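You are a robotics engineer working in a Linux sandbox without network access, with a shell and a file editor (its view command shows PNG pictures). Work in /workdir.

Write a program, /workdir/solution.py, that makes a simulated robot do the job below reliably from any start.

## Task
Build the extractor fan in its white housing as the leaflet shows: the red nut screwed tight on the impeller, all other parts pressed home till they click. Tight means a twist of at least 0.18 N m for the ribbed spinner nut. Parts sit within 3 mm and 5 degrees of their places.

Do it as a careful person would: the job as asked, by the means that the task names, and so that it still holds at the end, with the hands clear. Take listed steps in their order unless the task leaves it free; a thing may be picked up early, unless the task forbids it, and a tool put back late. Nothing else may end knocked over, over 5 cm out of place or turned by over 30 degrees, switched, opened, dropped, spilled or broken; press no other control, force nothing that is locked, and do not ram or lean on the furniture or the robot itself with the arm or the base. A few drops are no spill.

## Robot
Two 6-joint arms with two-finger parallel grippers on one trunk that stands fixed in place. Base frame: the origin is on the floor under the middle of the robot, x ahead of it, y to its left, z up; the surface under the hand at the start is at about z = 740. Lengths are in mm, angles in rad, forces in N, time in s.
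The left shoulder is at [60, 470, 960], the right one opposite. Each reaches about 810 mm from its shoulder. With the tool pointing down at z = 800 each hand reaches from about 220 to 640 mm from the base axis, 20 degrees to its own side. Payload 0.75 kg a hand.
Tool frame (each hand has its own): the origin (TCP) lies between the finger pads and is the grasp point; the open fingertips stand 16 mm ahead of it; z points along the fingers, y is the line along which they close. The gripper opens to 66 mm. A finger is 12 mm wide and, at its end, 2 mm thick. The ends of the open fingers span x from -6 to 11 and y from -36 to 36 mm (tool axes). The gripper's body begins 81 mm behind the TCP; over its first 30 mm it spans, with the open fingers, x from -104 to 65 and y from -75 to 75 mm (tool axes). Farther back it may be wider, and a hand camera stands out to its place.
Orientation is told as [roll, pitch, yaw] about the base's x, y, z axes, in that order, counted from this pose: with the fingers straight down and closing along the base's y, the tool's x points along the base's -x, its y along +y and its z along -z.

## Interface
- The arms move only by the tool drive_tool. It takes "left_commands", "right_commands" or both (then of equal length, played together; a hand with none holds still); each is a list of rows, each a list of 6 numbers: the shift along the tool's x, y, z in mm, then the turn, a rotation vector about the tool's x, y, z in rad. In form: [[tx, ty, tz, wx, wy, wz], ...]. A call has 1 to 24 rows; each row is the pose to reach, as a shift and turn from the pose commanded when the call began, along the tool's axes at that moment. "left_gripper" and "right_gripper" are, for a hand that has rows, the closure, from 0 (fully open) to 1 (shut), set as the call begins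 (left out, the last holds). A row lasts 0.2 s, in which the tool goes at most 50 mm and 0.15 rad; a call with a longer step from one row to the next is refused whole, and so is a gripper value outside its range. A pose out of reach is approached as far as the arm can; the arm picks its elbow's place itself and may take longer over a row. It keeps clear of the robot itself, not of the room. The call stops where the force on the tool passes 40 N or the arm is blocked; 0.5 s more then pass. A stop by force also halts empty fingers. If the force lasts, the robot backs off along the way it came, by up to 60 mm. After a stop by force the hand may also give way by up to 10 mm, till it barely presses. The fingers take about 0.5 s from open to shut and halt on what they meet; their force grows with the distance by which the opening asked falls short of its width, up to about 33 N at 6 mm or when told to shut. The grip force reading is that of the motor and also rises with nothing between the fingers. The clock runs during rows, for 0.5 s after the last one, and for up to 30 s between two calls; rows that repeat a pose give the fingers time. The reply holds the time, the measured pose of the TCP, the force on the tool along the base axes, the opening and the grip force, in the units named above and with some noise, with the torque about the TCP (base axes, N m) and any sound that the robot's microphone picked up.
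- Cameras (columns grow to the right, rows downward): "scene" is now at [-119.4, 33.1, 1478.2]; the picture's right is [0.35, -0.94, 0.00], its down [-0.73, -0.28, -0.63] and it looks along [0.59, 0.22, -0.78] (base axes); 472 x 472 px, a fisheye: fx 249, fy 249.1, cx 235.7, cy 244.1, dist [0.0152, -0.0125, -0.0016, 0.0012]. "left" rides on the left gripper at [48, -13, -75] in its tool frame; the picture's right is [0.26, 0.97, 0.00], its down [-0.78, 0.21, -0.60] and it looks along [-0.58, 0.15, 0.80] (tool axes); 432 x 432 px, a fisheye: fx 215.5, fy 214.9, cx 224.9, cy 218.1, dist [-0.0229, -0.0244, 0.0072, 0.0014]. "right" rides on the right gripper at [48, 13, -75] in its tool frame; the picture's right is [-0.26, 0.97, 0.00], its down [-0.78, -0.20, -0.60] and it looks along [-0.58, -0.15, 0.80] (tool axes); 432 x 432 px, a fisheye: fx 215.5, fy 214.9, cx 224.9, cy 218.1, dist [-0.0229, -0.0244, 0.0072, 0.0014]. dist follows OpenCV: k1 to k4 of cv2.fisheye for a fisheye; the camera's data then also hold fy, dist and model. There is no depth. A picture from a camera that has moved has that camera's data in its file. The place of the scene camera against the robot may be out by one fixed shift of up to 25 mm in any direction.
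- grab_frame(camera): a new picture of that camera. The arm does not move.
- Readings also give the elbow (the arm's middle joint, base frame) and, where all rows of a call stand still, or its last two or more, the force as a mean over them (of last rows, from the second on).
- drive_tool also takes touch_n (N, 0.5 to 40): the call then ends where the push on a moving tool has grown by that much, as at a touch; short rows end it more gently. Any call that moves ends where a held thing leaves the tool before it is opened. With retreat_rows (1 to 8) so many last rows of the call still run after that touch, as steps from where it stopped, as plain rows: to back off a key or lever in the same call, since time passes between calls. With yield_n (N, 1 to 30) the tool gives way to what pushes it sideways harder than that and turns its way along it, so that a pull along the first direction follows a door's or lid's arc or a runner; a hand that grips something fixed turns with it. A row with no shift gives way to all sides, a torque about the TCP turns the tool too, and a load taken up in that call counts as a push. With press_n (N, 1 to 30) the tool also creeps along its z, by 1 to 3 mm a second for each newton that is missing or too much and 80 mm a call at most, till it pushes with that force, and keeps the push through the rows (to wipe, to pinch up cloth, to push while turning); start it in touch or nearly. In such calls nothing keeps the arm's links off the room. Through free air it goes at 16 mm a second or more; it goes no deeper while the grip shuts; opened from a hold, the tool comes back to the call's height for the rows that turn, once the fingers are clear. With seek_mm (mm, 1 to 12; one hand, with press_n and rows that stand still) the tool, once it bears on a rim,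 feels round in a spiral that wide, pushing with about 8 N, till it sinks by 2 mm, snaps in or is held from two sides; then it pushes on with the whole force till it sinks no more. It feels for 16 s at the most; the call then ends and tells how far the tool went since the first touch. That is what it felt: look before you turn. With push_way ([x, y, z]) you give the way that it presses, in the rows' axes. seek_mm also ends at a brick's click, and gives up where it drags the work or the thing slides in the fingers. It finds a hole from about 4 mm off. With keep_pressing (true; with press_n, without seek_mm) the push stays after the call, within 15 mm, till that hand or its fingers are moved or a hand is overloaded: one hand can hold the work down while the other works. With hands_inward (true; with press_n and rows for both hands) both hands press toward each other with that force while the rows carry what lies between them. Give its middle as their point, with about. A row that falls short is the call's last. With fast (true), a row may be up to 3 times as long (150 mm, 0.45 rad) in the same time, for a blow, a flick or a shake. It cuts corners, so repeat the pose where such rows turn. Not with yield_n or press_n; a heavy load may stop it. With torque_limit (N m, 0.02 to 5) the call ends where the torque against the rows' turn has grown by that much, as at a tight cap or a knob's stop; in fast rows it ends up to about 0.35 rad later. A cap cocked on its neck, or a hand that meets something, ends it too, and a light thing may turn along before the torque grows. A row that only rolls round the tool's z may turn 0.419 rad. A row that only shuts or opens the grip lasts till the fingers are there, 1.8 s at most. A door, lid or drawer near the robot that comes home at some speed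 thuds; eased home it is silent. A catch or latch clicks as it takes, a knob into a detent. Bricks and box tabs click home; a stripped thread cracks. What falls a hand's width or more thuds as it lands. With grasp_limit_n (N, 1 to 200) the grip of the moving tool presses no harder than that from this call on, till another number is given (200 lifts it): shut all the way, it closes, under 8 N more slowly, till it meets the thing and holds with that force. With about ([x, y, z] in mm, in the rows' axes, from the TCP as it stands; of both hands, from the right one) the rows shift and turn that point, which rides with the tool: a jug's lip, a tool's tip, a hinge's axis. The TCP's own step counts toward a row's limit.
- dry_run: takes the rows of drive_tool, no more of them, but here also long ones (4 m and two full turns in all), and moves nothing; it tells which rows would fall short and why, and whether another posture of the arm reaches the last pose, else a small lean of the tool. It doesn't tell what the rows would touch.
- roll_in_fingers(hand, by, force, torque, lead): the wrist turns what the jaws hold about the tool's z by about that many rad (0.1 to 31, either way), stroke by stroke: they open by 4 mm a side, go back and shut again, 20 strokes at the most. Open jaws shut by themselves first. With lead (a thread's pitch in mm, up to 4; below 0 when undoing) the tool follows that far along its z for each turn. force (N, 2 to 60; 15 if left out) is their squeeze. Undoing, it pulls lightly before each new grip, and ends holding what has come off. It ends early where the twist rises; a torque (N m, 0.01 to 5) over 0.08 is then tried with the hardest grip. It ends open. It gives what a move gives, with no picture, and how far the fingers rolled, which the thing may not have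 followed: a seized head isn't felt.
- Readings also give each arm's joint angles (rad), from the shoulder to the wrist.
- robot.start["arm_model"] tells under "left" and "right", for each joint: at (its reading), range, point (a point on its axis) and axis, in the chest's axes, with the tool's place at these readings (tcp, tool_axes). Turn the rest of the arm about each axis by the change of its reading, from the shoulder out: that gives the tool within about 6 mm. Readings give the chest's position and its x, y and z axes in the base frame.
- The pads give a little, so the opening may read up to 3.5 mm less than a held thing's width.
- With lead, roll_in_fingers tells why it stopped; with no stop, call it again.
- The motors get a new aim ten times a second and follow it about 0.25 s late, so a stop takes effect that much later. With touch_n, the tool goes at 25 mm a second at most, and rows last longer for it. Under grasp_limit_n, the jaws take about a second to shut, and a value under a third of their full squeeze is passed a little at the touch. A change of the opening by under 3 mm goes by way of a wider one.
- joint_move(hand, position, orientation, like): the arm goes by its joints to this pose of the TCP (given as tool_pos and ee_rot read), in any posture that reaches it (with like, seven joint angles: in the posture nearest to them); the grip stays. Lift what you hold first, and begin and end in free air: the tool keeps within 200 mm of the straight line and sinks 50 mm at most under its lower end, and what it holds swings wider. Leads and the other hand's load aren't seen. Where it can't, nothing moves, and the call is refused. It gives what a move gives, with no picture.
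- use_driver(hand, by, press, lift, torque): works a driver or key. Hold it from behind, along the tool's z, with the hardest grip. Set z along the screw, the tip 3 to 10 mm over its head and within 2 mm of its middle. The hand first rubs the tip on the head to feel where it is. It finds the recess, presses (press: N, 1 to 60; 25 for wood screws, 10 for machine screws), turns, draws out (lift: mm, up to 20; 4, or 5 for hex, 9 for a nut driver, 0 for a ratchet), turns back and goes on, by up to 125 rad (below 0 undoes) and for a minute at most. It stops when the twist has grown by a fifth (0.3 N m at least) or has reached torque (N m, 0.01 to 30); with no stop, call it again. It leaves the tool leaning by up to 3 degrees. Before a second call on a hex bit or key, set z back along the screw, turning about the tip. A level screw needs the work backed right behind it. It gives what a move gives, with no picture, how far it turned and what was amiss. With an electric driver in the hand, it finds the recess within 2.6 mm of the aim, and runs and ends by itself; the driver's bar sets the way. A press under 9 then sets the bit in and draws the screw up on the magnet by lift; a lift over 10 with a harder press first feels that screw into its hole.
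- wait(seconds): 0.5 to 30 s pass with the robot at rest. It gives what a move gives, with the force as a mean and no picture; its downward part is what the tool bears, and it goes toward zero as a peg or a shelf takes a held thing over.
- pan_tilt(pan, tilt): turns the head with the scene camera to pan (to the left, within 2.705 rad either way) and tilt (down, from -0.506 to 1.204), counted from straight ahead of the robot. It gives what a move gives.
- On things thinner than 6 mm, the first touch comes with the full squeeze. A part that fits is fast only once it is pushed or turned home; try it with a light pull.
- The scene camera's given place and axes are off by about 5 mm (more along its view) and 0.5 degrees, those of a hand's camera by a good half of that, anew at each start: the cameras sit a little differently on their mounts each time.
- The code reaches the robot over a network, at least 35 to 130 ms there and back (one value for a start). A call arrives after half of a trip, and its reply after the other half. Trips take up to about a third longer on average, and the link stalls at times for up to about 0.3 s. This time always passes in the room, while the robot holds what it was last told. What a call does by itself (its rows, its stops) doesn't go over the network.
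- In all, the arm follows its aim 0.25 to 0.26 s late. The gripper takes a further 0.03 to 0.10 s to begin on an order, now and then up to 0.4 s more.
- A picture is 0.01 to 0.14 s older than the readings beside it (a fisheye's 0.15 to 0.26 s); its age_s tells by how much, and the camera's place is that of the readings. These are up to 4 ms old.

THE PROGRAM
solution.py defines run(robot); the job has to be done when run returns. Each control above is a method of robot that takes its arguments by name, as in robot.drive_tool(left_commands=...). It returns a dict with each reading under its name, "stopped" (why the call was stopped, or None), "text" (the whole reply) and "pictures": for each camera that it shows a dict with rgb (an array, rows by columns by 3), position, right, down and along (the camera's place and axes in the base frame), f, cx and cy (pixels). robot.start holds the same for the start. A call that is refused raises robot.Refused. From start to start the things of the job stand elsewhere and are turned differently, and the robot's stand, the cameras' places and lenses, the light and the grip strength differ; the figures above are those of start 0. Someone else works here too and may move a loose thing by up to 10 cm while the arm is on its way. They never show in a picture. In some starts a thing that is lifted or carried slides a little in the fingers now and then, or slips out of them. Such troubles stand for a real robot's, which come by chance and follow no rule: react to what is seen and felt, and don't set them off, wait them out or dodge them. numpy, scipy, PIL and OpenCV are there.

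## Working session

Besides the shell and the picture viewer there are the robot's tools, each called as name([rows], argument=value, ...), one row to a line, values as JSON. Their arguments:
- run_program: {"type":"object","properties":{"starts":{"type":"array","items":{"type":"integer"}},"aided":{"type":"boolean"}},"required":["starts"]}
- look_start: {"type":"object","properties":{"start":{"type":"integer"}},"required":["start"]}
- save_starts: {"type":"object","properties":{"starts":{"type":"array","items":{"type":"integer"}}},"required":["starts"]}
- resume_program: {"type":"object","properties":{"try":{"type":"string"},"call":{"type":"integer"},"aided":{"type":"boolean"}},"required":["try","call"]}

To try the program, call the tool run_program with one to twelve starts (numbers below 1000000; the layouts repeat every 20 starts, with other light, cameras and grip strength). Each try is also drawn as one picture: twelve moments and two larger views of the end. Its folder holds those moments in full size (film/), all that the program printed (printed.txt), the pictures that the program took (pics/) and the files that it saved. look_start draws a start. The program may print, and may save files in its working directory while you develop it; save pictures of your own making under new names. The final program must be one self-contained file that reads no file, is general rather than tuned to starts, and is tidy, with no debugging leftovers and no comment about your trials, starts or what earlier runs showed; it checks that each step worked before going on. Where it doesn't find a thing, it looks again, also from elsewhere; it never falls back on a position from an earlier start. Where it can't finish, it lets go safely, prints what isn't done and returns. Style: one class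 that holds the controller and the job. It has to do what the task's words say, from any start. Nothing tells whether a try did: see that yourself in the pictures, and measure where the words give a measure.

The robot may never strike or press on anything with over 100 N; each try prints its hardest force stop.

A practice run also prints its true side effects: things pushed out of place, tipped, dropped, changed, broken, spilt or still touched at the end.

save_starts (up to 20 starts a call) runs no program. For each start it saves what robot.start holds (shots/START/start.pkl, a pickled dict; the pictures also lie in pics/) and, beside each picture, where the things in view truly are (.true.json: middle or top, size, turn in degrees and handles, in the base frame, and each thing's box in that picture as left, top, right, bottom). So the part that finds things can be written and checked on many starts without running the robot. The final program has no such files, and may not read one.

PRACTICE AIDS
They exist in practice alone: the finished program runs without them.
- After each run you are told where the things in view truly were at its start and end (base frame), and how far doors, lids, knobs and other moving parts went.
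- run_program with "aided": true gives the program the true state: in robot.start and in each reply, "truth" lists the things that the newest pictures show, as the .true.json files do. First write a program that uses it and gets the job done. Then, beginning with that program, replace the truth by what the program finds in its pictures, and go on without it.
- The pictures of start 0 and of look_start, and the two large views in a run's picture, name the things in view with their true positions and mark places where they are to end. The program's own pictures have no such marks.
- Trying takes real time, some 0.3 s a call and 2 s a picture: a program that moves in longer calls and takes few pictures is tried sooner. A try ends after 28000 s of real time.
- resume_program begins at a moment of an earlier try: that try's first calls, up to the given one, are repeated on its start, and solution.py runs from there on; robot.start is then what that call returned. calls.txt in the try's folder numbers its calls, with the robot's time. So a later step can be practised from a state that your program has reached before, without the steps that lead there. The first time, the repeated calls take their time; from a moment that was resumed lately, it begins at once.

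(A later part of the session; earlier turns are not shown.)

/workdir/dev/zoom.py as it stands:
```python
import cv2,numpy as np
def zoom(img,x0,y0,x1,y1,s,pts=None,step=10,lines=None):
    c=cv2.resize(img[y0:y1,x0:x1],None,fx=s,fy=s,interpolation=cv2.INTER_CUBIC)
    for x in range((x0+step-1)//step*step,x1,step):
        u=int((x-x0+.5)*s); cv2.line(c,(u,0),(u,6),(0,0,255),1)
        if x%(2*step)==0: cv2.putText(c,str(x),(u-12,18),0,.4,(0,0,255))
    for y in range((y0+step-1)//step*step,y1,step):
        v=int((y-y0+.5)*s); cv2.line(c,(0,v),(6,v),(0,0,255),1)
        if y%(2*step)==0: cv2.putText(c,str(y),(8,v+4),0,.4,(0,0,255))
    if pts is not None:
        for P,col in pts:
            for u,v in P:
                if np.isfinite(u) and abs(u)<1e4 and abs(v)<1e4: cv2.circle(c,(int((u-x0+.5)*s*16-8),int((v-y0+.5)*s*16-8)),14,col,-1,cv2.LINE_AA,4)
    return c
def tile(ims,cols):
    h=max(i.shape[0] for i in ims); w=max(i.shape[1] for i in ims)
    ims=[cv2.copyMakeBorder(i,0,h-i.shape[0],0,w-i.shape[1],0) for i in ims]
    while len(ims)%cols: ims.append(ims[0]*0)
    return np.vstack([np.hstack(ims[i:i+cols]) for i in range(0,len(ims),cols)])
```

```bash
cd /workdir && cat src/f_handling.py
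```

```text
    # ------------------------------------------------------------ picking up and putting down

    def plan_grip(self, hand, name, fitting):
        """The best grip on a part where it stands, and with `fitting` one that serves at its seat too; or None."""
        job, place = JOBS[name], self.places[name]
        obstacles, toward = self.obstacles([name]), bearing(hand, place[:3, 3])
        square = MODELS[name].period == np.pi
        sides, leans = [(0, job.across)], job.leans
        if not fitting:
            leans += tuple(lean for lean in (35, 50, 28, 56, 20, 62) if lean not in leans)
            sides += [(90, np.ptp(MODELS[name].hull.corners[:, 0]))] * (name in ('timer', 'switch'))
        if square:
            headings = [(toward + wrap(np.degrees(yaw_of(place)) + side - toward, 180) + turn, side, across, abs(turn))
                        for side, across in sides for turn in range(-27, 28, 3) if abs(turn) < 7 or not fitting]
        else:
            headings = [(toward + turn, 0, job.across, abs(turn) / 25) for turn in range(-90, 91, 10)]
        options = []
        for (heading, side, across, cost), (rank, lean), spare in product(headings, enumerate(leans), (34, 18)):
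            facing = pose(rot_z(np.radians(heading)), place[:3, 3])
            goal = pose(leaning(heading, lean), apply(facing, job.corner) - leaning(heading, lean) @ TIP)
            if self.reachable(hand, goal):
                grip = Record(goal=goal, across=across, width=min(across + spare, OPENING),
                              held=inverse(goal) @ (facing @ pose(rot_z(np.radians(side))) if square else place))
                room = self.room(goal, grip.width, obstacles)
                if room > 0:
                    options.append((cost + side / 4 + rank - spare / 10 - 4 * min(room, 9), grip))
        return next((grip for _, grip in sorted(options, key=lambda option: option[0])
                     if not fitting or self.seat_for(hand, name, grip.held) is not None), None)

    def pose_for(self, hand, name, held, place, ignore=()):
        """A held part's pose at a place, turned so that the arm reaches it best and has room there; or None."""
        heading = heading_of(pose(held[:3, :3].T))
        askew = heading * (MODELS[name].period == np.pi)
        for turn in sorted(range(72, -73, -12), key=lambda option: abs(wrap(option - askew, 180))):
            T = pose(rot_z(np.radians(bearing(hand, place) + turn - heading)), place)
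            if self.suits(hand, name, T @ inverse(held), ignore):
                return T

    def suits(self, hand, name, tool, ignore=()):
        """Whether the hand reaches this pose easily and can let go of the part there."""
        obstacles = self.obstacles([name, 'motor', 'impeller', *ignore])
        return (self.reachable(hand, tool, bend=.3) and self.reachable(hand, shift(z=30) @ tool)
                and self.room(tool, min(JOBS[name].across + JOBS[name].play, OPENING), obstacles) > 1)

    def seat_for(self, hand, name, held):
        """A held part's pose in the fan, or None if the hand can't put it there with this grip."""
        seat = self.housing @ shift(*JOBS[name].seat)
        if MODELS[name].period != np.pi:
            return self.pose_for(hand, name, held, seat[:3, 3], ['housing'] * (JOBS[name].seat[2] < 0))
        if self.suits(hand, name, seat @ inverse(held)):
            return seat

    def close_in(self, hand, name, goal, width, heights):
        """Takes the hand down by stages to a grip on a loose thing, with an eye on that.

        Gives the grip as corrected on the way, or None if the thing is not where it was thought to be.
        """
        planned, pictures = self.places[name], []
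        self.go(hand, shift(z=heights[0]) @ goal, OPENING)
        for height in heights[1:]:
            pictures.append(self.look(hand))
            found = self.refine(pictures, name, self.places[name], (8, 5, 3, 2, 1.5)[len(pictures) > 1:]).pose
            newest = self.refine(pictures[-1:], name, found)
            self.note('near', name, newest.share, newest.count, norm((newest.pose - found)[:3, 3]), found)
            if not convincing(name, newest) or norm((newest.pose - found)[:3, 3]) > 4:
                self.lift(hand, 70 - height)
                return self.locate(name)
            self.places[name] = found
            change = found @ inverse(planned) if MODELS[name].period == np.pi else shift(*(found - planned)[:3, 3])
            if norm((change @ goal - goal)[:3, 3]) > 12 or abs(yaw_of(change)) > .1:
                self.lift(hand, 70 - height)
                return None
            if height:
                self.move(hand, shift(z=height) @ change @ goal, width=width)
        self.settle(hand, change @ goal, across=1., along=1., turn=.017)
        return change @ goal

    def pick(self, name, hand, fitting):
        """Grips a part where it stands. Tells whether it is in the fingers."""
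        arm, grip = self.arms[hand], self.plan_grip(hand, name, fitting)
        goal = self.close_in(hand, name, grip.goal, grip.width, (70, 30, 6, 0))
        if goal is None:
            return False
        self.bear(hand, width=grip.across + 10, rest=0)
        self.set_jaws(hand, 0, 3, grasp_limit_n=200)
        self.note('gripped', name, arm.width)
        if not -5 < arm.width - grip.across < (1 if fitting else 14):
            self.set_jaws(hand, grip.width)
            self.lift(hand, 60)
            self.locate(name)
            return False
        place = self.places.pop(name)
        arm.part, arm.gripped = name, arm.width
        arm.held = inverse(self.tool(hand)) @ (goal @ grip.held if MODELS[name].period == np.pi else place)
        arm.held[1, 3] = grip.held[1, 3]
        return True

    def taker(self, name):
        """The hand that can take a part where it stands, and whether with a grip that serves at its seat; or None."""
        hand = JOBS[name].hand
        return next(((helper, fitting) for helper, fitting in ((hand, True), (hand, False), (OTHER[hand], False))
                     if name in self.places and self.plan_grip(helper, name, fitting)), None)

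    def make_room(self, name):
        """Sets aside a loose part that keeps the hands from this one."""
        for other in [part for part in JOBS if part in self.places and part not in self.seated + [name]]:
            place = self.places.pop(other)
            helps = self.taker(name)
            self.places[other] = place
            taker = helps and self.taker(other)
            if taker and self.pick(other, *taker):
                return self.put_down(taker[0])

    def fetch(self, name):
        """Takes a part in the hand that fits it, by way of a handier place if need be. Gives its seat."""
        arm = self.arms[JOBS[name].hand]
        for _ in range(8):
            seat = self.seat_for(JOBS[name].hand, name, arm.held) if arm.part == name else None
            if seat is not None:
                return seat
            for hand in HANDS:
                if self.arms[hand].part:
                    self.put_down(hand)
            if not self.taker(name):
                self.locate(name)
            taker = self.taker(name)
            if not taker:
                self.make_room(name)
            elif self.pick(name, *taker) and not taker[1]:
                self.put_down(taker[0])
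        raise Setback(f'the {name} could not be picked up')

    def release(self, hand):
        """Lets go of the held part where it is, and lifts the hand off it.

        A tipped slat is wedged in its slots and would pry the cover up if the hand's weight came off it first.
        """
        arm = self.arms[hand]
        if arm.part not in SLATS:
            self.bear(hand)
        name, arm.part = arm.part, None
        self.places[name] = self.tool(hand) @ arm.held
        self.set_jaws(hand, min(arm.gripped + JOBS[name].play, OPENING))
        self.lift(hand, 35)

    def put_down(self, hand):
        """Stands the held part on a free spot that both hands reach."""
        arm = self.arms[hand]
        size = norm(MODELS[arm.part].hull.corners[:, :2]).max()
        spots = grid((350, 380, 410), np.array([0, 40, -40, 80, -80, 140, 280]) * SIDE[hand], TABLE)
        places = (self.pose_for(hand, arm.part, arm.held, spot) for spot in spots
                  if min(distance(body, T, spot[None] + [0, 0, 10]) for body, T in self.obstacles()) > size + 40)
        place = next((place for place in places if place is not None), None)
        if place is None:
            raise Setback(f'there is no room to put the {arm.part} down')
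        self.go(hand, shift(z=25) @ place @ inverse(arm.held), speed=25)
        self.approach(hand, place, 5, within=2.)
        self.lower(hand, place, -4, 2., step=2.)
        name = arm.part
        self.release(hand)
        self.places[name] = place

    # ------------------------------------------------------------ putting in

    def offset(self, hand, seat):
        """How far the held part is shifted and turned from its seat."""
        return to_twist(inverse(seat) @ self.tool(hand) @ self.arms[hand].held)

    def step_to(self, hand, part, force=None):
        """One short move that takes the held part to a pose, bearing down with `force` if that is given."""
        arm = self.arms[hand]
        return self.follow(hand, [self.motor_angles(hand, part @ inverse(arm.held), arm.q)], force=force)

    def approach(self, hand, seat, height, within=.7, turn=.012):
        """Brings the held part down, or up, to `height` above its seat, and lines it up there."""
        arm = self.arms[hand]
        if self.offset(hand, seat)[2] > height + 9:
            self.move(hand, shift(z=height + 6) @ seat @ inverse(arm.held), speed=10)
        self.step_to(hand, shift(z=height + .4 * max(self.offset(hand, seat)[2] - height, 0)) @ seat)
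        return self.settle(hand, shift(z=height) @ seat @ inverse(arm.held), within, turn=turn, point=arm.held[:3, 3])

    def lower(self, hand, seat, until, limit, force=0., step=3.):
        """Lowers the held part toward its seat till it is at height `until`, snaps in, or bears `limit` N."""
        height, catches = self.offset(hand, seat)[2], self.catches
        for _ in range(40):
            if height < until or self.catches > catches:
                break
            moved = self.step_to(hand, shift(z=height - (step if force < 6 else 1)) @ seat, force)
            before, height = height, self.offset(hand, seat)[2]
            self.note('lower', force, self.offset(hand, seat) * [1, 1, 1, 57, 57, 57], self.arms[hand].width)
            if not moved:
                break
            if before - height < .3 * step:
                if force >= limit:
                    break
                force = min(force + max(2.5, force / 4), limit)
            elif before - height > .8 * step:
                force = max(force - 2.5, 0)
        return height

    def swung(self, hand, T, way):
        """Pose T after the arm's waist has swung it so many mm to the left."""
        return turned(T, rot_z(way / norm((T[:3, 3] - SHOULDER[hand])[:2])), SHOULDER[hand])

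    def sweep(self, hand, seat, start, until):
        """Draws the held part, bearing lightly, from `start` mm beside its seat across it, till it sinks or has passed.

        Only the waist turns for this: it is the softest joint, so the part stays where its seat catches it.
        """
        catches, aside = self.catches, self.swung(hand, seat, np.sign(start))[:3, 3] - seat[:3, 3]
        for way in np.sign(start) * np.arange(0, -22, -3):
            place = (self.tool(hand) @ self.arms[hand].held - seat)[:3, 3]
            self.note('sweep', way, place)
            if place[2] < until or place @ aside < -3 or self.catches > catches:
                break
            self.step_to(hand, shift(z=place[2] - 2) @ self.swung(hand, seat, way), 2.5)

    def present(self, hand, seat):
        """Holds the part over its seat, where both cameras measure it."""
        arm = self.arms[hand]
        height = JOBS[arm.part].hover
        hover = shift(z=height) @ seat @ inverse(arm.held)
        self.go(hand, hover, speed=25)
        self.watch(OTHER[hand], apply(seat, [0, 0, height]), [shift(z=z) @ hover for z in (-height, 0, 20, 40)])
        self.settle(hand, hover, across=2, along=3, turn=.03, tries=3)
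        if not self.measure_held(hand):
            raise Setback(f'the {arm.part} was not seen in the fingers')

    def insert(self, hand, seat):
        """Feels the held part past the rim of its seat and pushes it on: a slat most of the way, others right home."""
        name = self.arms[hand].part
        job, outward = JOBS[name], unit((seat[:3, 3] - SHOULDER[hand]) * [1, 1, 0])
        entered = job.rim - 5
        tries = ((0, 0), (0, 2), (1.3, 2), (-1.3, 2), (0, -2), (2.4, 2), (-2.4, 2))
        for out, aside in tries[name in SLATS:]:
            aim, catches = shift(*out * outward) @ seat, self.catches
            self.approach(hand, self.swung(hand, aim, aside), job.rim + 3)
            self.lower(hand, self.swung(hand, aim, aside), entered, 2.5, step=2.5)
            if aside and self.catches <= catches:
                self.sweep(hand, aim, aside, entered)
            if self.catches <= catches:
                self.lower(hand, aim, entered, min(job.limit, 8), 2.5)
            if self.catches <= catches and self.offset(hand, seat)[2] < job.rim - 1:
                self.lower(hand, aim, 4 if name in SLATS else -6, job.limit, 2.5)
            if self.offset(hand, seat)[2] < entered + (3 if self.catches > catches else 1):
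                if name not in SLATS or self.slat_entered(hand, seat):
                    return
        self.lift(hand, job.hover - self.offset(hand, seat)[2], 6)
        raise Setback(f'the {name} did not go into its seat')

    def press(self, name, limit):
        """Presses straight down on a seated part with the shut fingers till something snaps in.

        A narrow top is pressed with the sloping side of the fingertips, which needs less exact an aim.
        """
        job = JOBS[name]
        hand, narrow = 'right' if name in SLATS else job.hand, job.across < 10
        point = apply(self.places[name], job.button)
        axes = leaning(bearing(hand, point), 55) if narrow else leaning(bearing(hand, point) + 20 * SIDE[hand], 42)
        point += narrow * (4 * unit(axes[:, 2] * [1, 1, 0]) - [0, 0, 1])
        goal, seat = pose(axes, point - axes @ TIP), pose(None, point)
        self.go(hand, shift(z=22) @ goal, 0)
        self.arms[hand].held = inverse(goal) @ seat
        self.approach(hand, seat, 5, within=1.)
        self.lower(hand, seat, -6, limit)
        self.bear(hand)
        self.lift(hand, 25)

    def press_home(self, name):
        """Presses a part, and any that may have come loose meanwhile, till all catches have been heard to take."""
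        wanted = sum(part not in ('impeller', 'nut') for part in self.seated)
        if 'cover' in self.seated:
            suspects = [name] + ['cover'] * (name != 'cover') + [part for part in SLATS if part in self.done][::-1]
        else:
            covered = ['impeller'] + ['motor'] * ('nut' in self.seated)
            suspects = [part for part in self.seated[::-1] if part not in covered]
        for limit, part in product((20., 30.), suspects):
            if self.catches < wanted:
                self.press(part, limit)
        if self.catches < wanted:
            raise Setback(f'the {name} did not click home')
        self.catches = wanted
```

```bash
cd /workdir && cat src/g_job.py src/h_slats.py src/i_build.py dev/hooks.py dev/e14.py dev/e15.py dev/ed.py
```

```text
    # ------------------------------------------------------------ the nut

    def nut_grip(self, hand, turn):
        """The tool pose around the nut on the shaft, `turn` degrees off the arm's own direction."""
        axis = apply(self.places['nut'], [0, 0, 2])
        axes = leaning(bearing(hand, axis) + turn, 46)
        return pose(axes, axis + 4 * unit(axes[:, 2] * [1, 1, 0]) - axes @ TIP)

    def nut_turn(self, hand):
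        """By how many degrees the hand is turned off the arm's own direction to the nut."""
        return heading_of(self.tool(hand)) - bearing(hand, self.housing[:3, 3])

    def swing(self, hand, poses, **options):
        """Takes the hand through a row of true poses."""
        path = [self.arms[hand].q]
        for T in poses:
            path.append(self.motor_angles(hand, T, path[-1]))
        return self.follow(hand, path[1:], **options)

    def surround_nut(self, hand, turn):
        """Brings the open jaws to both sides of the nut on the shaft. Tells whether they are there."""
        goal = self.nut_grip(hand, turn)
        if norm(apply(self.tool(hand), TIP) - apply(goal, TIP)) > 14 or self.arms[hand].width < 30:
            self.go(hand, shift(z=25) @ goal, 40)
            self.move(hand, goal, 8)
        else:
            self.swing(hand, [self.nut_grip(hand, angle) for angle in steps(self.nut_turn(hand), turn, 8.5)])
        return self.settle(hand, goal, 2., 2., .04, tries=5)

    def turn_nut(self, hand, firm):
        """Grips the nut, turns it on as far as the arm reaches and lets go. Tells whether it was held throughout.

        The hand bears down meanwhile, for a slight pull to the side is enough to unseat the motor.
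        """
        arm = self.arms[hand]
        self.bear(hand, 1., width=0, grasp_limit_n=7.5)
        held = abs((self.tool(hand) - self.nut_grip(hand, 0)) @ np.r_[TIP, 1])[2] < 3.2
        if held and firm:
            self.bear(hand, 4.)
            self.set_jaws(hand, 0, 2, grasp_limit_n=200)
        start, axis = self.tool(hand), self.housing[:3, 3]
        self.note('gripped', arm.width, apply(start, TIP) - self.places['nut'][:3, 3])
        if held:
            arc = [turned(start, rot_z(np.radians(angle)), axis) for angle in steps(0, -32 - self.nut_turn(hand), 5.5)]
            self.swing(hand, arc, **(dict(force=4., torque_limit=.4) if firm else dict(force=2.)))
        held = held and arm.width > 21
        self.note('stroke', firm, held, arm.width, apply(self.tool(hand), TIP) - self.places['nut'][:3, 3], self.catches)
        self.set_jaws(hand, 35, 1)
        if arm.unsure:
            self.reset_aim(hand)
        return held

    def stroke(self, hand, firm=False):
        """One stroke, after pressing the motor home again if need be. Tells whether it acted on a fast motor."""
        self.press_home('nut')
        return self.surround_nut(hand, -3 if firm else 32) and self.turn_nut(hand, firm) and self.catches > 0

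    def start_nut(self, hand, seat):
        """Stands the held nut on the shaft, with a grip so light that it finds its own way, and starts the thread."""
        self.set_jaws(hand, 0, 3, grasp_limit_n=1.5)
        self.measure_held(hand)
        self.approach(hand, seat, 13, .5)
        for _ in range(2):
            self.lower(hand, seat, 6.5, 0, step=1.5)
        self.arms[hand].part, self.places['nut'] = None, shift(z=7.5) @ seat
        self.turn_nut(hand, firm=False)

    def nut_height(self, hand):
        """Measures how far the nut on the shaft still stands off the impeller."""
        seat, last = self.housing @ shift(*JOBS['nut'].seat), self.places['nut']
        for cameras in ([hand], HANDS):
            found = self.measure('nut', last, cameras, [1.5, 1.5, 3, .02, .02, 0], [shift(z=-3) @ last])
            if found is not None and norm((found - seat)[:2, 3]) < 3.5:
                self.places['nut'] = shift(z=max((found - seat)[2, 3], 0)) @ seat
                return (found - seat)[2, 3]
            self.lift(hand, 20)
        self.seated.remove('nut')
        raise Setback('the nut is not on the shaft')

    def impeller_turn(self, hand):
        """By how many degrees the impeller has turned clockwise since it was last measured."""
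        last, period = self.places['impeller'], MODELS['impeller'].period
        found = self.measure('impeller', last, [hand], [1, 1, 1, .01, .01, .3], [last @ T for T in turns(6, period)[1:]])
        if found is None:
            return 0.
        self.places['impeller'] = pose(rot_z(yaw_of(found)), last[:3, 3])
        return np.degrees(wrap(yaw_of(last) - yaw_of(found) - .25, period) + .25)

    def drag_impeller(self, hand, degrees, strokes, firm):
        """Turns the nut on till it has taken the impeller along by so much. Tells whether it has."""
        self.impeller_turn(hand)
        for _ in range(strokes):
            acted = self.stroke(hand, firm)
            degrees -= self.impeller_turn(hand) * acted
            self.note('drag', firm, degrees, _nut(self))
            if degrees < 0 or self.cracked:
                return not self.cracked
        return False

    def tighten_nut(self, hand):
        """Runs the nut down the shaft with light strokes, then pulls it tight with firm ones.

        It is tight when it goes on taking the impeller round with it: the clamped motor then slips in its catch,
        which takes well over the twist that is asked for.
        """
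        if self.setbacks:
            self.surround_nut(hand, 0)
        before, height = np.inf, self.nut_height(hand)
        while height > 1.3:
            if height > before - .15:
                raise Setback('the nut does not run down the shaft')
            strokes = int(np.clip((height - .7) / .17, 4, 10))
            for _ in range(strokes):
                self.stroke(hand)
                self.places['nut'] = shift(z=-.16) @ self.places['nut']
            before, height = height, self.nut_height(hand)
        self.note('checkpoint', 'nutdown')
        self.places['nut'] = self.housing @ shift(*JOBS['nut'].seat)
        self.drag_impeller(hand, 15, int(max(height, 0) / .17) + 5, firm=False)
        tight = self.drag_impeller(hand, 80, 18, firm=True) and self.nut_height(hand) < 1.3
        self.lift(hand, 35)
        if not tight:
            raise Setback('the nut is not tight')

    # ------------------------------------------------------------ the slats

    def least_sway(self, hand, slat, held, elbow):
        """By how many degrees a held slat has to tip about its length for the hand to reach this place; or None."""
        for sway in sorted(range(-20, 21, 2), key=abs):
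            tool = tipped(slat, sway, 0, 10) @ inverse(held)
            if all(self.reachable(hand, shift(z=z) @ tool, elbow=elbow) for z in (0, 25)):
                return sway

    def plan_slat(self, hand, name):
        """The grip on the next slat in the stand that needs the least tipping there and in the cover; or None."""
        job, options = JOBS[name], []
        notch = self.places['stand'] @ shift(NOTCHES[self.stock[0]], 0, 10)
        for lean, along, start in product(job.leans, (0, 15, 30, 49), turns(2, 2 * np.pi)):
            axes = leaning(-90, lean)
            held = inverse(pose(axes, job.corner + [0, along, 0] - axes @ TIP))
            sways = [self.least_sway(hand, notch @ start, held, .45),
                     self.least_sway(hand, self.housing @ shift(*job.seat), held, .55)]
            goal = tipped(notch @ start, sways[0] or 0, 0, 14) @ inverse(held)
            if None not in sways and self.room(goal, 22, self.obstacles(['stand'])) > 12:
                turn = abs(wrap(heading_of(goal) + 90, 360))
                options.append((abs(sways[0]) + abs(sways[1]) + along / 12 + abs(lean - 42) / 20 + turn / 90,
                                Record(goal=goal, held=held, square=not sways[0])))
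        return min(options, key=lambda option: option[0])[1] if options else None

    def fetch_slat(self, name):
        """Draws the next slat out of the stand. Gives its seat, tipped as far as the arm's reach demands."""
        hand = JOBS[name].hand
        arm = self.arms[hand]
        for _ in range(6):
            if arm.part:
                seat = self.housing @ shift(*JOBS[name].seat)
                sway = self.least_sway(hand, seat, arm.held, .55)
                return tipped(seat, 20 if sway is None else sway, 0)
            grip = 'stand' in self.places and self.plan_slat(hand, name)
            if not grip:
                self.locate('stand')
            elif self.close_in(hand, 'stand', grip.goal, 22, (80, 30, 6, 0)) is not None:
                self.bear(hand, rest=0)
                self.set_jaws(hand, 0 if grip.square else 3.5, 4, grasp_limit_n=200)
                self.note('gripped', name, arm.width, self.tool(hand))
                self.lift(hand, 30, 8)
                self.set_jaws(hand, 0, 2)
                if 2 < arm.width < 6:
                    self.stock = self.stock[1:]
                    arm.part, arm.gripped, arm.held = name, arm.width, grip.held
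        raise Setback(f'the {name} could not be picked up')

    def slat_entered(self, hand, seat):
        """Whether both ends of the held slat are down in their slots; if not, it is lifted and measured anew."""
        arm = self.arms[hand]
        found = self.measure(arm.part, self.tool(hand) @ arm.held, [OTHER[hand]], [.2, 1, 3, .06, .003, .002])
        if found is not None and apply(inverse(seat) @ found, [[0, -60, 0], [0, 60, 0]])[:, 2].max() < 11:
            return True
        self.lift(hand, 22, 5)
        self.present(hand, seat)
        return False

    # ------------------------------------------------------------ the job

    def fit_part(self, name):
        """Puts one part in and makes it fast, going on from wherever an earlier attempt left off."""
        hand = JOBS[name].hand
        if name not in self.seated:
            seat = self.fetch_slat(name) if name in SLATS else self.fetch(name)
            self.present(hand, seat)
            if name == 'nut':
                self.start_nut(hand, seat)
            else:
                self.insert(hand, seat)
                self.release(hand)
                self.places[name] = self.housing @ shift(*JOBS[name].seat)
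            self.seated.append(name)
            self.note('checkpoint', name.split()[0] + 'in')
        if name == 'nut':
            self.tighten_nut(hand)
        if name == 'impeller' or name in SLATS:
            self.measure(name, self.places[name], HANDS, [.5, 1, 5, .06, .003, .003] if name in SLATS else [3, 3, 3, .05, .05, .05])
        self.press_home(name)

    def fit_all(self):
        """Fits the parts in the leaflet's order, each with a few attempts."""
        for name in JOBS:
            self.setbacks = 0
            while name not in self.done:
                try:
                    self.fit_part(name)
                    self.done.append(name)
                    self.note('RESULT', name, self.catches)
                    self.note('checkpoint', name.split()[0])
                except (Setback, self.robot.Refused) as reason:
                    self.note('Setback', reason)
                    self.setbacks += 1
                    if self.setbacks > 4:
                        raise
                    print(f'Trying again: {reason}.')

    def withdraw(self):
        """Sets down whatever is still held and takes both hands clear of the work."""
        for hand, arm in self.arms.items():
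            with suppress(Setback, self.robot.Refused):
                if arm.part:
                    self.put_down(hand)
            with suppress(Setback, self.robot.Refused):
                self.rest(hand)

    def build(self):
        try:
            self.learn_arms()
            self.survey('right', ('cover', 'nut', 'capacitor', 'timer', 'switch'))
            self.rest('right')
            self.survey('left', ('motor', 'impeller', 'stand'))
            self.note('checkpoint', 'survey')
            self.fit_all()
            print('The fan is built.')
        except (Setback, self.robot.Refused) as reason:
            print(f'Stopped: {reason}. Not done:', ', '.join(name for name in JOBS if name not in self.done))
        self.withdraw()

import sys as _sys, pickle as _pickle, traceback as _tb, time as _time, base64 as _b64
np.set_printoptions(precision=2,suppress=True,linewidth=220,legacy='1.25')
_LOG=open('log.txt','w'); _PICS=[]
def _fmt(a):
    if isinstance(a,np.ndarray) and a.shape==(4,4): return 'T'+str(np.round(np.r_[a[:3,3],np.degrees(to_twist(a)[3:])],1))
    if isinstance(a,(float,np.floating)): return '%.2f'%a
    return str(a).replace('\n','')
def _state(b): return {k:v for k,v in vars(b).items() if k not in('robot','reply')}
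def _note(self,*a):
    if a[0]=='picture':
        p=a[1]; p.index=len(_PICS); _PICS.append(p); p.tools={h:self.tool(h) for h in HANDS}; p.places=dict(self.places); p.held={h:(x.part,x.held) for h,x in self.arms.items()}; a=('picture',p.index,p.hand)
    if a[0]=='checkpoint':
        self.call('wait',seconds=.5); _pickle.dump((self.robot.n,_state(self)),open('ck_%s.pkl'%a[1],'wb'))
    _LOG.write('%.1f c%d '%(self.reply['time'],getattr(self.robot,'n',0))+' '.join(_fmt(x) for x in a)+'\n'); _LOG.flush()
FanBuilder.note=_note
class _Count:
    def __init__(s,r): s._r=r; s.n=0; s.start=r.start; s.Refused=r.Refused; s.replies=[]
    def __getattr__(s,k):
        f=getattr(s._r,k)
        def g(**kw):
            r=f(**kw); s.n+=1
            s.replies.append((k,kw,{a:b for a,b in r.items() if a!='pictures'}))
            extra=[l for l in r['text'].split('\n') if not any(l.startswith(w) for w in ('left','right','time','chest','head','taken','stops so','waited'))]
            if extra: _LOG.write('   c%d !! %s\n'%(s.n,' | '.join(extra)[:300]))
            if k=='grab_frame' and r.get('truth'):
                T=r['truth']['things'] if isinstance(r['truth'],dict) else r['truth']
                now={(t['name'],*t['centre'],t['yaw'],t['tilt']) for t in T}; new=now-getattr(_Count,'seen',set()); _Count.seen=now|getattr(_Count,'seen',set())
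                if new and s.n>8: _LOG.write('   truth '+'; '.join('%s %d %d %d y%d t%d'%((t[0].replace('fan ','').replace(' module','').replace('ribbed spinner ','').replace('grille ',''),)+t[1:]) for t in sorted(new))+'\n')
            return r
        return g
def _dump(b):
    pics=[{k:(v.astype(np.uint8) if k=='rgb' else None if k=='classes' else v) for k,v in vars(p).items() if not k.startswith('_')} for p in _PICS]
    _pickle.dump(dict(pics=pics,replies=b.robot.replies,state=_state(b)),open('dump.pkl','wb'))
def run(robot):
    b=FanBuilder(_Count(robot))
    if _RESUME:
        _Count.seen={(t['name'],*t['centre'],t['yaw'],t['tilt']) for t in robot.start.get('truth') or []}
        b.robot.n,st=_pickle.loads(_b64.b64decode(_RESUME)); st.pop("sounds",0); b.__dict__.update(st); b.take_reading(robot.start)
    try: experiment(b)
    except Exception: _LOG.write(' '.join('%s:%d'%(f.name,f.lineno) for f in _tb.extract_tb(_sys.exc_info()[2]))+' Error '+repr(_sys.exc_info()[1])+'\n'); print(_tb.format_exc()[-120:])
    _LOG.flush(); _dump(b)
def _nut(b,h='right'):
    T={t['name']:t for t in b.robot.grab_frame(camera=h).get('truth') or []}
    g=lambda n:T[n]['yaw'] if n in T else float('nan')
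    n,m,i=g('ribbed spinner nut'),g('fan motor'),g('fan impeller')
    return 'n%.0f m%.0f i%.0f D%.0f z%s'%(n,m,i,(n-m+180)%360-180,T.get('ribbed spinner nut',{}).get('foot_top_z',[0])[0])
def experiment(b):
    if not _RESUME: return b.build()
    try: b.fit_all()
    except Setback as e: print('Stopped',e)
    b.withdraw()
def experiment(b):
    h='right'; b.places['nut']=b.housing@shift(0,0,16.5)
    b.turn_nut(h,False); b.note('nut',_nut(b))
    for k in range(6): b.stroke(h); b.note('nut',_nut(b)); b.places['nut']=shift(z=-.2)@b.places['nut']
    b.nut_height(h)
def sub(p,old,new):
    s=open(p).read(); assert old in s,(p,old); open(p,'w').write(s.replace(old,new,1))
def cut(p,a,b,new):
    s=open(p).read(); i=s.index(a); j=s.index(b,i) if b else len(s); open(p,'w').write(s[:i]+new+s[j:])
A,B,C,D,E,F,G,H,I=['/workdir/src/'+n+'.py' for n in 'a_geometry b_vision c_models d_control e_seeing f_handling g_job h_slats i_build'.split()]
```

```bash
cd /workdir && cat src/b_vision.py; cat dev/lib.py
```

```text
# ---------------------------------------------------------------- pictures and outlines


def make_picture(data):
    axes = np.array([data['right'], data['down'], data['along']], float).T
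    left, _, right = np.linalg.svd(axes)
    told = pose(left @ right, data['position'])
    return Record(rgb=np.asarray(data['rgb'], np.float32), focal=np.array([data['f'], data.get('fy', data['f'])]),
                  centre=np.array([data['cx'], data['cy']]), dist=np.array(data['dist']), told=told, pose=told,
                  blockers=[], classes=None)


def to_pixels(picture, seen):
    """Fisheye projection of points given in the camera's frame."""
    off_axis = np.maximum(np.hypot(seen[..., 0], seen[..., 1]), 1e-9)
    angle = np.arctan2(off_axis, seen[..., 2])
    radius = angle * np.polyval(np.r_[picture.dist[::-1], 1], angle ** 2)
    return picture.centre + picture.focal * (radius / off_axis)[..., None] * seen[..., :2]


def project(picture, points):
    return to_pixels(picture, apply(inverse(picture.pose), points))


def rays(picture, pixels):
    flat = (np.asarray(pixels, float) - picture.centre) / picture.focal
    radius = angle = norm(flat)
    for _ in range(8):
        angle = radius / np.polyval(np.r_[picture.dist[::-1], 1], angle ** 2)
    seen = np.concatenate([unit(flat) * np.sin(angle)[..., None], np.cos(angle)[..., None]], -1)
    return seen @ picture.pose[:3, :3].T


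def on_level(picture, pixels, height):
    way, eye = rays(picture, pixels), picture.pose[:3, 3]
    return eye + way * ((height - eye[2]) / np.minimum(way[..., 2], -1e-3))[..., None]


def sample(image, pixels):
    pixels = pixels.astype(np.float32)
    return cv2.remap(image, pixels[..., 0], pixels[..., 1], cv2.INTER_LINEAR)


def in_frame(picture, pixels, border=4):
    size = np.array(picture.rgb.shape[1::-1])
    inside = (pixels > border).all(-1) & (pixels < size - 1 - border).all(-1)
    return inside & (norm((pixels - picture.centre) / picture.focal) < 1. - border / picture.focal[0])


def circle(radius, centre=(0, 0), corners=32):
    angles = np.arange(corners) * 2 * np.pi / corners
    return radius * np.c_[np.cos(angles), np.sin(angles)] + centre


def rectangle(half_x, half_y, centre=(0, 0)):
    return np.array([[1., -1], [1, 1], [-1, 1], [-1, -1]]) * [half_x, half_y] + centre


def solid(*levels):
    """A convex body from stacked (height, polygon) levels, with its faces and edges."""
    corner = np.array([np.c_[polygon, np.full(len(polygon), height)] for height, polygon in levels], float)
    following = np.roll(corner, -1, 1)
    sides = unit(np.cross(following[1:] - corner[:-1], corner[1:] - following[:-1]))
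    up = np.tile([0., 0, 1], (1, corner.shape[1], 1))
    normal = np.concatenate([-up, sides, up])
    offset = (normal * np.concatenate([corner[:1], corner[:-1], corner[-1:]])).sum(2)
    face = np.arange(offset.size).reshape(offset.shape)
    return Record(normal=normal.reshape(-1, 3), offset=offset.ravel(), corners=corner.reshape(-1, 3),
                  start=np.concatenate([corner, corner[:-1]]).reshape(-1, 3),
                  end=np.concatenate([following, corner[1:]]).reshape(-1, 3),
                  face_a=np.r_[face[:-1].ravel(), face[1:-1].ravel()],
                  face_b=np.r_[face[1:].ravel(), np.roll(face[1:-1], 1, 1).ravel()])


def prism(polygon, bottom, top):
    return solid((bottom, polygon), (top, polygon))


def turned_body(*profile):
    return solid(*[(height, circle(radius)) for height, radius in profile])


def silhouette(body, eye):
    """Starts, ends and outward directions of the edges that bound a convex body as seen from `eye`."""
    facing = body.normal @ eye > body.offset
    rim = facing[body.face_a] != facing[body.face_b]
    return body.start[rim], body.end[rim], body.normal[body.face_a[rim]] + body.normal[body.face_b[rim]]


def loop(polygon, height):
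    """A level polygon as edges, in the form of `silhouette`."""
    start = np.c_[polygon, np.full(len(polygon), height)]
    end = np.roll(start, -1, 0)
    return start, end, np.cross(end - start, [0, 0, 1])


def hidden(body, eye, points, margin=0.):
    """Which points a convex body, grown by `margin`, hides from `eye`."""
    a = body.normal @ eye - body.offset - margin
    b = points @ body.normal.T - body.offset - margin
    crossing = a / np.where(a == b, 1e-9, a - b)
    enter = np.where((a > 0) & (b <= 0), crossing, 0).max(1)
    leave = np.where((a <= 0) & (b > 0), crossing, 1).min(1)
    return (enter < leave) & ~((a > 0) & (b > 0)).any(1)


def unblocked(picture, points, blockers=()):
    free = np.ones(len(points), bool)
    for body, T, margin in list(picture.blockers) + list(blockers):
        back = inverse(T)
        free &= ~hidden(body, apply(back, picture.pose[:3, 3]), apply(back, points), margin)
    return free


def edge_points(picture, model, T, blockers=(), spacing=3.):
    """Points along the edges of a model at pose T that the picture should show.

    A model's `edges(eye)` lists (starts, ends, outward directions, colour); the colour is a weighting of red, green
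    and blue that falls across the edge going outward, or zero for any change. Its `bodies` hide edges behind them.
    """
    eye = apply(inverse(T), picture.pose[:3, 3])
    found = []
    for start, end, outward, colour in model.edges(eye):
        length = norm(project(picture, apply(T, start)) - project(picture, apply(T, end)))
        run = np.r_[0, np.cumsum(np.minimum(length, 400))]
        at = np.arange(spacing / 2, run[-1], spacing)
        i = np.searchsorted(run, at) - 1
        part = (at - run[i]) / (run[i + 1] - run[i])
        found.append((start[i] + (end - start)[i] * part[:, None], (end - start)[i], outward[i],
                      np.tile(colour, (len(i), 1))))
    points, along, outward, colour = (np.concatenate(column) for column in zip(*found))
    pixels = project(picture, apply(T, points))
    own = [(body, T, -.3) for body in model.bodies]
    keep = in_frame(picture, pixels) & unblocked(picture, apply(T, points), own + list(blockers))
    points, pixels = points[keep], pixels[keep]
    tangent = unit(project(picture, apply(T, points + .01 * unit(along[keep]))) - pixels)
    normal = tangent[:, ::-1] * [1, -1]
    away = project(picture, apply(T, points + .01 * unit(outward[keep]))) - pixels
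    normal *= np.sign((normal * away).sum(1))[:, None]
    return Record(points=points, pixels=pixels, normal=normal, colour=colour[keep].astype(np.float32))


def match_edges(picture, edges, reach):
    """Looks across each edge point for the best step; adds where it lies and how much it counts."""
    offsets = np.arange(-reach - 1, reach + 1.01, .5)
    line = edges.pixels[:, None] + offsets[None, :, None] * edges.normal[:, None]
    aside = (edges.normal[:, ::-1] * [1, -1])[:, None]
    profile = sum(sample(picture.rgb, line + k * aside) for k in (-1, 0, 1)) / 3
    change, offsets = profile[:, :-2] - profile[:, 2:], offsets[1:-1]
    fall = np.where(edges.colour.any(1)[:, None], (change * edges.colour[:, None]).sum(2), norm(change) / 1.7)
    best = np.argmax((fall * np.exp(-.5 * (offsets / reach) ** 2))[:, 1:-1], 1) + 1
    before, peak, after = (fall[np.arange(len(fall)), best + k] for k in (-1, 0, 1))
    offset = offsets[best] + .5 * np.clip(.5 * (before - after) / np.minimum(before - 2 * peak + after, -1e-6), -1, 1)
    edges.found = edges.pixels + offset[:, None] * edges.normal
    edges.weight = np.clip(peak / 20, 0, 1) * (peak > 4) * (peak >= np.maximum(before, after))
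    return edges


def edge_error(picture, edges, T):
    return ((edges.found - project(picture, apply(T, edges.points))) * edges.normal).sum(1)


def fit(pictures, model, T, spread, reaches=(6, 4, 2.5, 2), blockers=(), prior=None):
    """Refines a model's pose on its edges in one or more pictures.

    `spread` is how far the pose may stray from `prior` along and about the model's own axes. Returns the pose, the
    information that the pictures hold on it, and the share and number of edge points that agree.
    """
    prior = T if prior is None else prior
    hold = np.diag(1 / np.maximum(spread, 1e-6) ** 2)
    nudges = [from_twist(twist) for twist in np.eye(6) * 1e-4]
    result = Record(pose=T, information=np.zeros((6, 6)), share=0., count=0)
    for reach in reaches:
        views = [(picture, edge_points(picture, model, T, blockers)) for picture in pictures]
        views = [(picture, match_edges(picture, edges, reach)) for picture, edges in views if len(edges.points)]
        if not views:
            return result
        weight = np.concatenate([edges.weight for _, edges in views])
        for _ in range(3):
            error, *nudged = (np.concatenate([edge_error(picture, edges, T @ nudge) for picture, edges in views])
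                              for nudge in [np.eye(4)] + nudges)
            slope = (error - np.array(nudged)).T / 1e-4
            trust = weight / (1 + (error / (reach / 4)) ** 2)
            information = slope.T @ (slope * trust[:, None])
            pull = slope.T @ (trust * error) - hold @ to_twist(inverse(prior) @ T)
            T = T @ from_twist(np.linalg.solve(information + hold, pull))
    agree = (abs(error) < 1.2) & (weight > 0)
    return Record(pose=T, information=information, share=agree.mean(), count=agree.sum())


def slide_into_place(picture, model, T, reach, turns=(0,), scales=(1,), blockers=()):
    """Where the model's outline best fits the picture when slid, turned and scaled: its edge points and pixels."""
    edges = edge_points(picture, model, T, blockers, spacing=4)
    if len(edges.points) < 10:
        return edges, None
    blur = cv2.GaussianBlur(picture.rgb, (0, 0), 2.)
    across, down = cv2.Sobel(blur, -1, 1, 0) / 8, cv2.Sobel(blur, -1, 0, 1) / 8
    offsets = np.arange(-reach, reach + 1, 2)
    slides = np.stack(np.meshgrid(offsets, offsets), -1).reshape(-1, 2)
    middle, best, best_score = edges.pixels.mean(0), None, -np.inf
    for turn in turns:
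        for scale in scales:
            pixels = (edges.pixels - middle) @ rot_z(turn)[:2, :2].T * scale + middle
            tried = pixels[:, None] + slides
            rise = sum((sample(slope, tried) * edges.colour[:, None]).sum(2) * edges.normal[:, k:k + 1]
                       for k, slope in enumerate((across, down)))
            score = np.clip(-rise, -4, 10).sum(0)
            if score.max() > best_score:
                best, best_score = pixels + slides[score.argmax()], score.max()
    return edges, best


def pose_from_pixels(picture, points, pixels, T, spread):
    """The pose near T that puts model points on these pixels."""
    prior, hold = T, np.diag(1 / np.maximum(spread, 1e-6) ** 2)
    for _ in range(5):
        now = project(picture, apply(T, points))
        slope = np.stack([(project(picture, apply(T @ from_twist(twist), points)) - now).ravel() / 1e-4
                          for twist in np.eye(6) * 1e-4], 1)
        pull = slope.T @ (pixels - now).ravel() - hold @ to_twist(inverse(prior) @ T)
        T = T @ from_twist(np.linalg.solve(slope.T @ slope + hold, pull))
    return T


def ramp(values, start, end):
    return np.clip((values - start) / (end - start), 0, 1)


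def colour_classes(picture, table_height):
    """How much each pixel looks like each kind of surface, judged against the table's own colour; NaN if unseen."""
    rows, columns = picture.rgb.shape[:2]
    pixels = np.stack(np.meshgrid(np.arange(0, columns, 3), np.arange(0, rows, 3)), -1).reshape(-1, 2)
    places = on_level(picture, pixels, table_height + 10)
    seen = in_frame(picture, pixels) & (rays(picture, pixels)[:, 2] < -.1) & unblocked(picture, places)
    tone = np.log(cv2.GaussianBlur(picture.rgb, (0, 0), .7) + 6)
    table = tone[pixels[:, 1], pixels[:, 0]][seen & (norm(places[:, :2] - [550, 0]) < 520)]
    blueness = table[:, 2] - table[:, 0]
    tone = tone - np.median(table[blueness > np.percentile(blueness, 85) - .12], 0)
    warm, green, light = tone @ np.float32([1, 0, -1]), tone @ np.float32([-1, 2, -1]), tone.mean(2)
    plain = ramp(abs(green), .35, .2)
    neutral = ramp(warm, .1, .22) * ramp(warm, .7, .5) * plain
    classes = {'table': ramp(warm, .22, .1) * plain * ramp(light, -1.1, -.8), 'dark': ramp(light, -.45, -.9) * plain,
               'grey': neutral * ramp(light, -1.1, -.8), 'white': neutral * ramp(light, .1, .3),
               'warm': ramp(warm, .45, .75) * ramp(green, -.45, -.25), 'green': ramp(green, .25, .7),
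               'red': ramp(warm, .45, .75) * ramp(green, -.25, -.5)}
    seen = np.kron(seen.reshape(-1, len(range(0, columns, 3))), np.ones((3, 3)))[:rows, :columns]
    return {name: np.where(seen, image, np.nan).astype(np.float32) for name, image in classes.items()}


def likeness(picture, marks, places, axes):
    """For each place, how well the picture shows the colours of a model's marks there; NaN where it can't tell."""
    score = np.ones(len(places))
    for name, points in marks:
        pixels = project(picture, places[:, None] + points @ axes.T).astype(np.float32)
        values = cv2.remap(picture.classes[name], pixels[..., 0], pixels[..., 1], cv2.INTER_NEAREST,
                           borderValue=np.nan)
        known = np.isfinite(values).sum(1)
        score *= np.where(known > .4 * len(points), np.nansum(values, 1) / np.maximum(known, 1), np.nan)
    return score


def search(pictures, model, places, yaws, count=3):
    """The likeliest upright poses of a model among these places and yaws, each with its score."""
    scores = np.array([[likeness(picture, model.marks, places, rot_z(yaw)) for picture in pictures] for yaw in yaws])
    scores = np.nansum(scores, 1) / np.maximum(np.isfinite(scores).sum(1), 1)
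    found = []
    for _ in range(count):
        turn, at = np.unravel_index(scores.argmax(), scores.shape)
        near = norm(places - places[at]) < 12
        weight = ramp(scores[turn], .85 * scores[turn, at], scores[turn, at] + 1e-6) * near + 1e-9 * near
        found.append((scores[turn, at], pose(rot_z(yaws[turn]), weight @ places / weight.sum())))
        scores[:, norm(places - places[at]) < 25] = 0
    return found


import sys,glob,pickle,os
sys.path.insert(0,'/workdir/dev')
open('/tmp/all.py','w').write(''.join(open(f).read() for f in sorted(glob.glob('/workdir/src/[a-y]_*.py'))));exec(compile(open('/tmp/all.py').read(),'/tmp/all.py','exec'))
from zoom import tile
np.set_printoptions(precision=2,suppress=True,linewidth=200,legacy='1.25')
def load(run,replace=False):
    d=pickle.load(open(sorted(glob.glob(f'/workdir/runs/{run}*'))[0]+'/dump.pkl','rb'))
    P=[Record(**p) for p in d['pics']]
    for p in P: p.rgb=p.rgb.astype(np.float32)
    b=FanBuilder.__new__(FanBuilder); b.__dict__.update(d['state']); d['b']=b
    if replace:
        for p in P:
            if hasattr(p,'hand'): p.tool=forward(p.hand,b.true_angles(p.hand,p.q)); p.pose=p.tool@b.arms[p.hand].mount
    return P,d
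def view(p,centre,half,size=400,up=(0,0,1),marks=(),gain=1.):
    """pinhole crop looking at centre, half-size in mm, upright"""
    eye=p.pose[:3,3]; z=unit(np.asarray(centre,float)-eye); x=unit(np.cross(z,up)); y=np.cross(z,x); dist=norm(np.asarray(centre)-eye)
    u=(np.arange(size)+.5-size/2)/(size/2)*half
    X=np.asarray(centre)+u[None,:,None]*x+u[:,None,None]*y
    uv=project(p,X).astype(np.float32)
    im=cv2.remap(p.rgb,uv[...,0],uv[...,1],cv2.INTER_CUBIC)
    im=np.clip(255*(np.clip(im,0,255)/255)**(1/gain),0,255).astype(np.uint8)[...,::-1].copy()
    for pts,col in marks:
        d=np.asarray(pts)-eye
        if not len(d): continue
        d=d/(d@z)[:,None]*dist
        for a,b in zip(d@x,d@y):
            if abs(a)<half and abs(b)<half: cv2.circle(im,(int((a/half+1)*size/2*16-8),int((b/half+1)*size/2*16-8)),12,col,-1,cv2.LINE_AA,4)
    cv2.putText(im,'%s%d d%d'%(getattr(p,'hand','s')[0],getattr(p,'index',0),dist),(2,12),0,.45,(0,255,255))
    return im
def show(ims,cols,name='a'): cv2.imwrite(f'/workdir/v/{name}.png',tile(ims,cols))
def outline(p,model,T,col=(0,255,0),blockers=(),spacing=2.):
    return (apply(T,edge_points(p,model,T,blockers,spacing).points),col)
def crop_ray(p,centre,half,u,v,size=400):
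    eye=p.pose[:3,3]; z=unit(np.asarray(centre,float)-eye); x=unit(np.cross(z,(0,0,1))); y=np.cross(z,x)
    return eye,unit(np.asarray(centre)+((u%size)/size*2-1)*half*x+((v%size)/size*2-1)*half*y-eye)
def tri(rs):
    A=sum(np.eye(3)-np.outer(d,d) for e,d in rs); b=sum((np.eye(3)-np.outer(d,d))@e for e,d in rs); X=np.linalg.solve(A,b)
    return X,np.array([norm(np.cross(X-e,d)) for e,d in rs])
def on_axis(ray,xy,r=0.):
    """height where the ray meets the near side of a vertical cylinder (r=0: the axis)"""
    e,d=ray; t=(np.asarray(xy)-e[:2])@d[:2]/(d[:2]@d[:2])-r/norm(d[:2]); return (e+t*d)[2]
def on_z(ray,z):
    e,d=ray; return e+d*(z-e[2])/d[2]
def fit_dims(make,x0,pics,T,spread,free=None,reaches=(3,2,1.5,1.5),cam=.003,blockers=(),hold=2.):
    """fits model dimensions (dict) with the pose and small camera turns"""
    x=dict(x0); free=list(x) if free is None else free; pics=[Record(**vars(p)) for p in pics]; told=[p.pose.copy() for p in pics]; T0=T.copy()
    for reach in reaches:
        m=make(x); E=[match_edges(p,edge_points(p,m,T,blockers,2.),reach) for p in pics]
        rows=[];res=[];W=[]; n=len(free)+6+3*len(pics)
        for i,(p,e) in enumerate(zip(pics,E)):
            err=edge_error(p,e,T); J=np.zeros((len(err),n))
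            for k,key in enumerate(free):
                e2=edge_points(p,make({**x,key:x[key]+.15}),T,blockers,.25); e1=edge_points(p,m,T,blockers,.25)
                from scipy.spatial import cKDTree
                f=lambda ee:(lambda j:((ee.pixels[j]-e.pixels)*e.normal).sum(1))(cKDTree(np.c_[ee.points,ee.normal*3,ee.colour*3]).query(np.c_[e.points,e.normal*3,e.colour*3])[1])
                J[:,k]=np.clip((f(e2)-f(e1))/.15,-4,4)
            for k in range(6): J[:,len(free)+k]=(err-edge_error(p,e,T@from_twist(np.eye(6)[k]*1e-4)))/1e-4
            for k in range(3):
                q=Record(**vars(p)); q.pose=p.pose@from_twist(np.eye(6)[3+k]*1e-4); J[:,len(free)+6+3*i+k]=(err-edge_error(q,e,T))/1e-4
            rows.append(J);res.append(err);W.append(e.weight/(1+(err/(reach/3))**2))
        J=np.vstack(rows);r=np.concatenate(res);W=np.concatenate(W)
        sp=np.r_[[hold]*len(free),np.maximum(spread,1e-6),[cam]*3*len(pics)]
        cur=np.r_[[x[k]-x0[k] for k in free],to_twist(inverse(T0)@T),np.concatenate([to_twist(inverse(a)@p.pose)[3:] for a,p in zip(told,pics)])]
        Hs=J.T@(J*W[:,None])+np.diag(sp**-2.); dx=np.linalg.solve(Hs,J.T@(W*r)-cur/sp**2)
        for k,key in enumerate(free): x[key]+=dx[k]
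        T=T@from_twist(dx[len(free):len(free)+6])
        for i,p in enumerate(pics): p.pose=p.pose@from_twist(np.r_[0,0,0,dx[len(free)+6+3*i:][:3]])
    sd=np.sqrt(np.diag(np.linalg.inv(Hs)))
    print(' '.join('%s=%.2f(%.2f)'%(k,x[k],s) for k,s in zip(free,sd)),'| at',T[:3,3],'yaw %.1f'%np.degrees(yaw_of(T)),'rms %.2f'%np.sqrt((W*r*r).sum()/W.sum()))
    return x,T,pics
def ortho(p,T,x0,x1,y0,y1,s,z=0.,gain=1.,grid=10):
    xs=np.arange(x1,x0,-1/s); ys=np.arange(y1,y0,-1/s); Y,X=np.meshgrid(ys,xs)
    uv=project(p,apply(T,np.stack([X,Y,np.full_like(X,z)],-1))).astype(np.float32)
    im=cv2.remap(p.rgb,uv[...,0],uv[...,1],cv2.INTER_CUBIC); im=(255*(np.clip(im,0,255)/255)**(1/gain)).astype(np.uint8)[...,::-1].copy()
    if grid:
        for x in range(int(np.ceil(x0/grid))*grid,int(x1)+1,grid):
            for y in range(int(np.ceil(y0/grid))*grid,int(y1)+1,grid): cv2.circle(im,(int(round((y1-y)*s)),int(round((x1-x)*s))),2 if x==0 or y==0 else 1,(0,0,255),-1)
    return im
import json
def truth(start):
    T={}
    for f in glob.glob(f'/workdir/shots/{start%20}/pics/*.true.json'):
        for t in json.load(open(f))['things']: T[(t['name'],tuple(t['centre']))]=t
    out={}
    for key,nm in (('motor','motor'),('impeller','impeller'),('nut','nut'),('capac','capacitor'),('timer','timer'),('switch','switch'),('cover','cover'),('grille','slat')):
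        L=sorted([t for (n,c),t in T.items() if key in n],key=lambda t:t['centre'][0])
        for i,t in enumerate(L): out[nm+(str(i) if nm=='slat' else '')]=pose(rot_z(np.radians(t['yaw']+90)),[*t['centre'][:2],t['foot_top_z'][0]])
    return out
```

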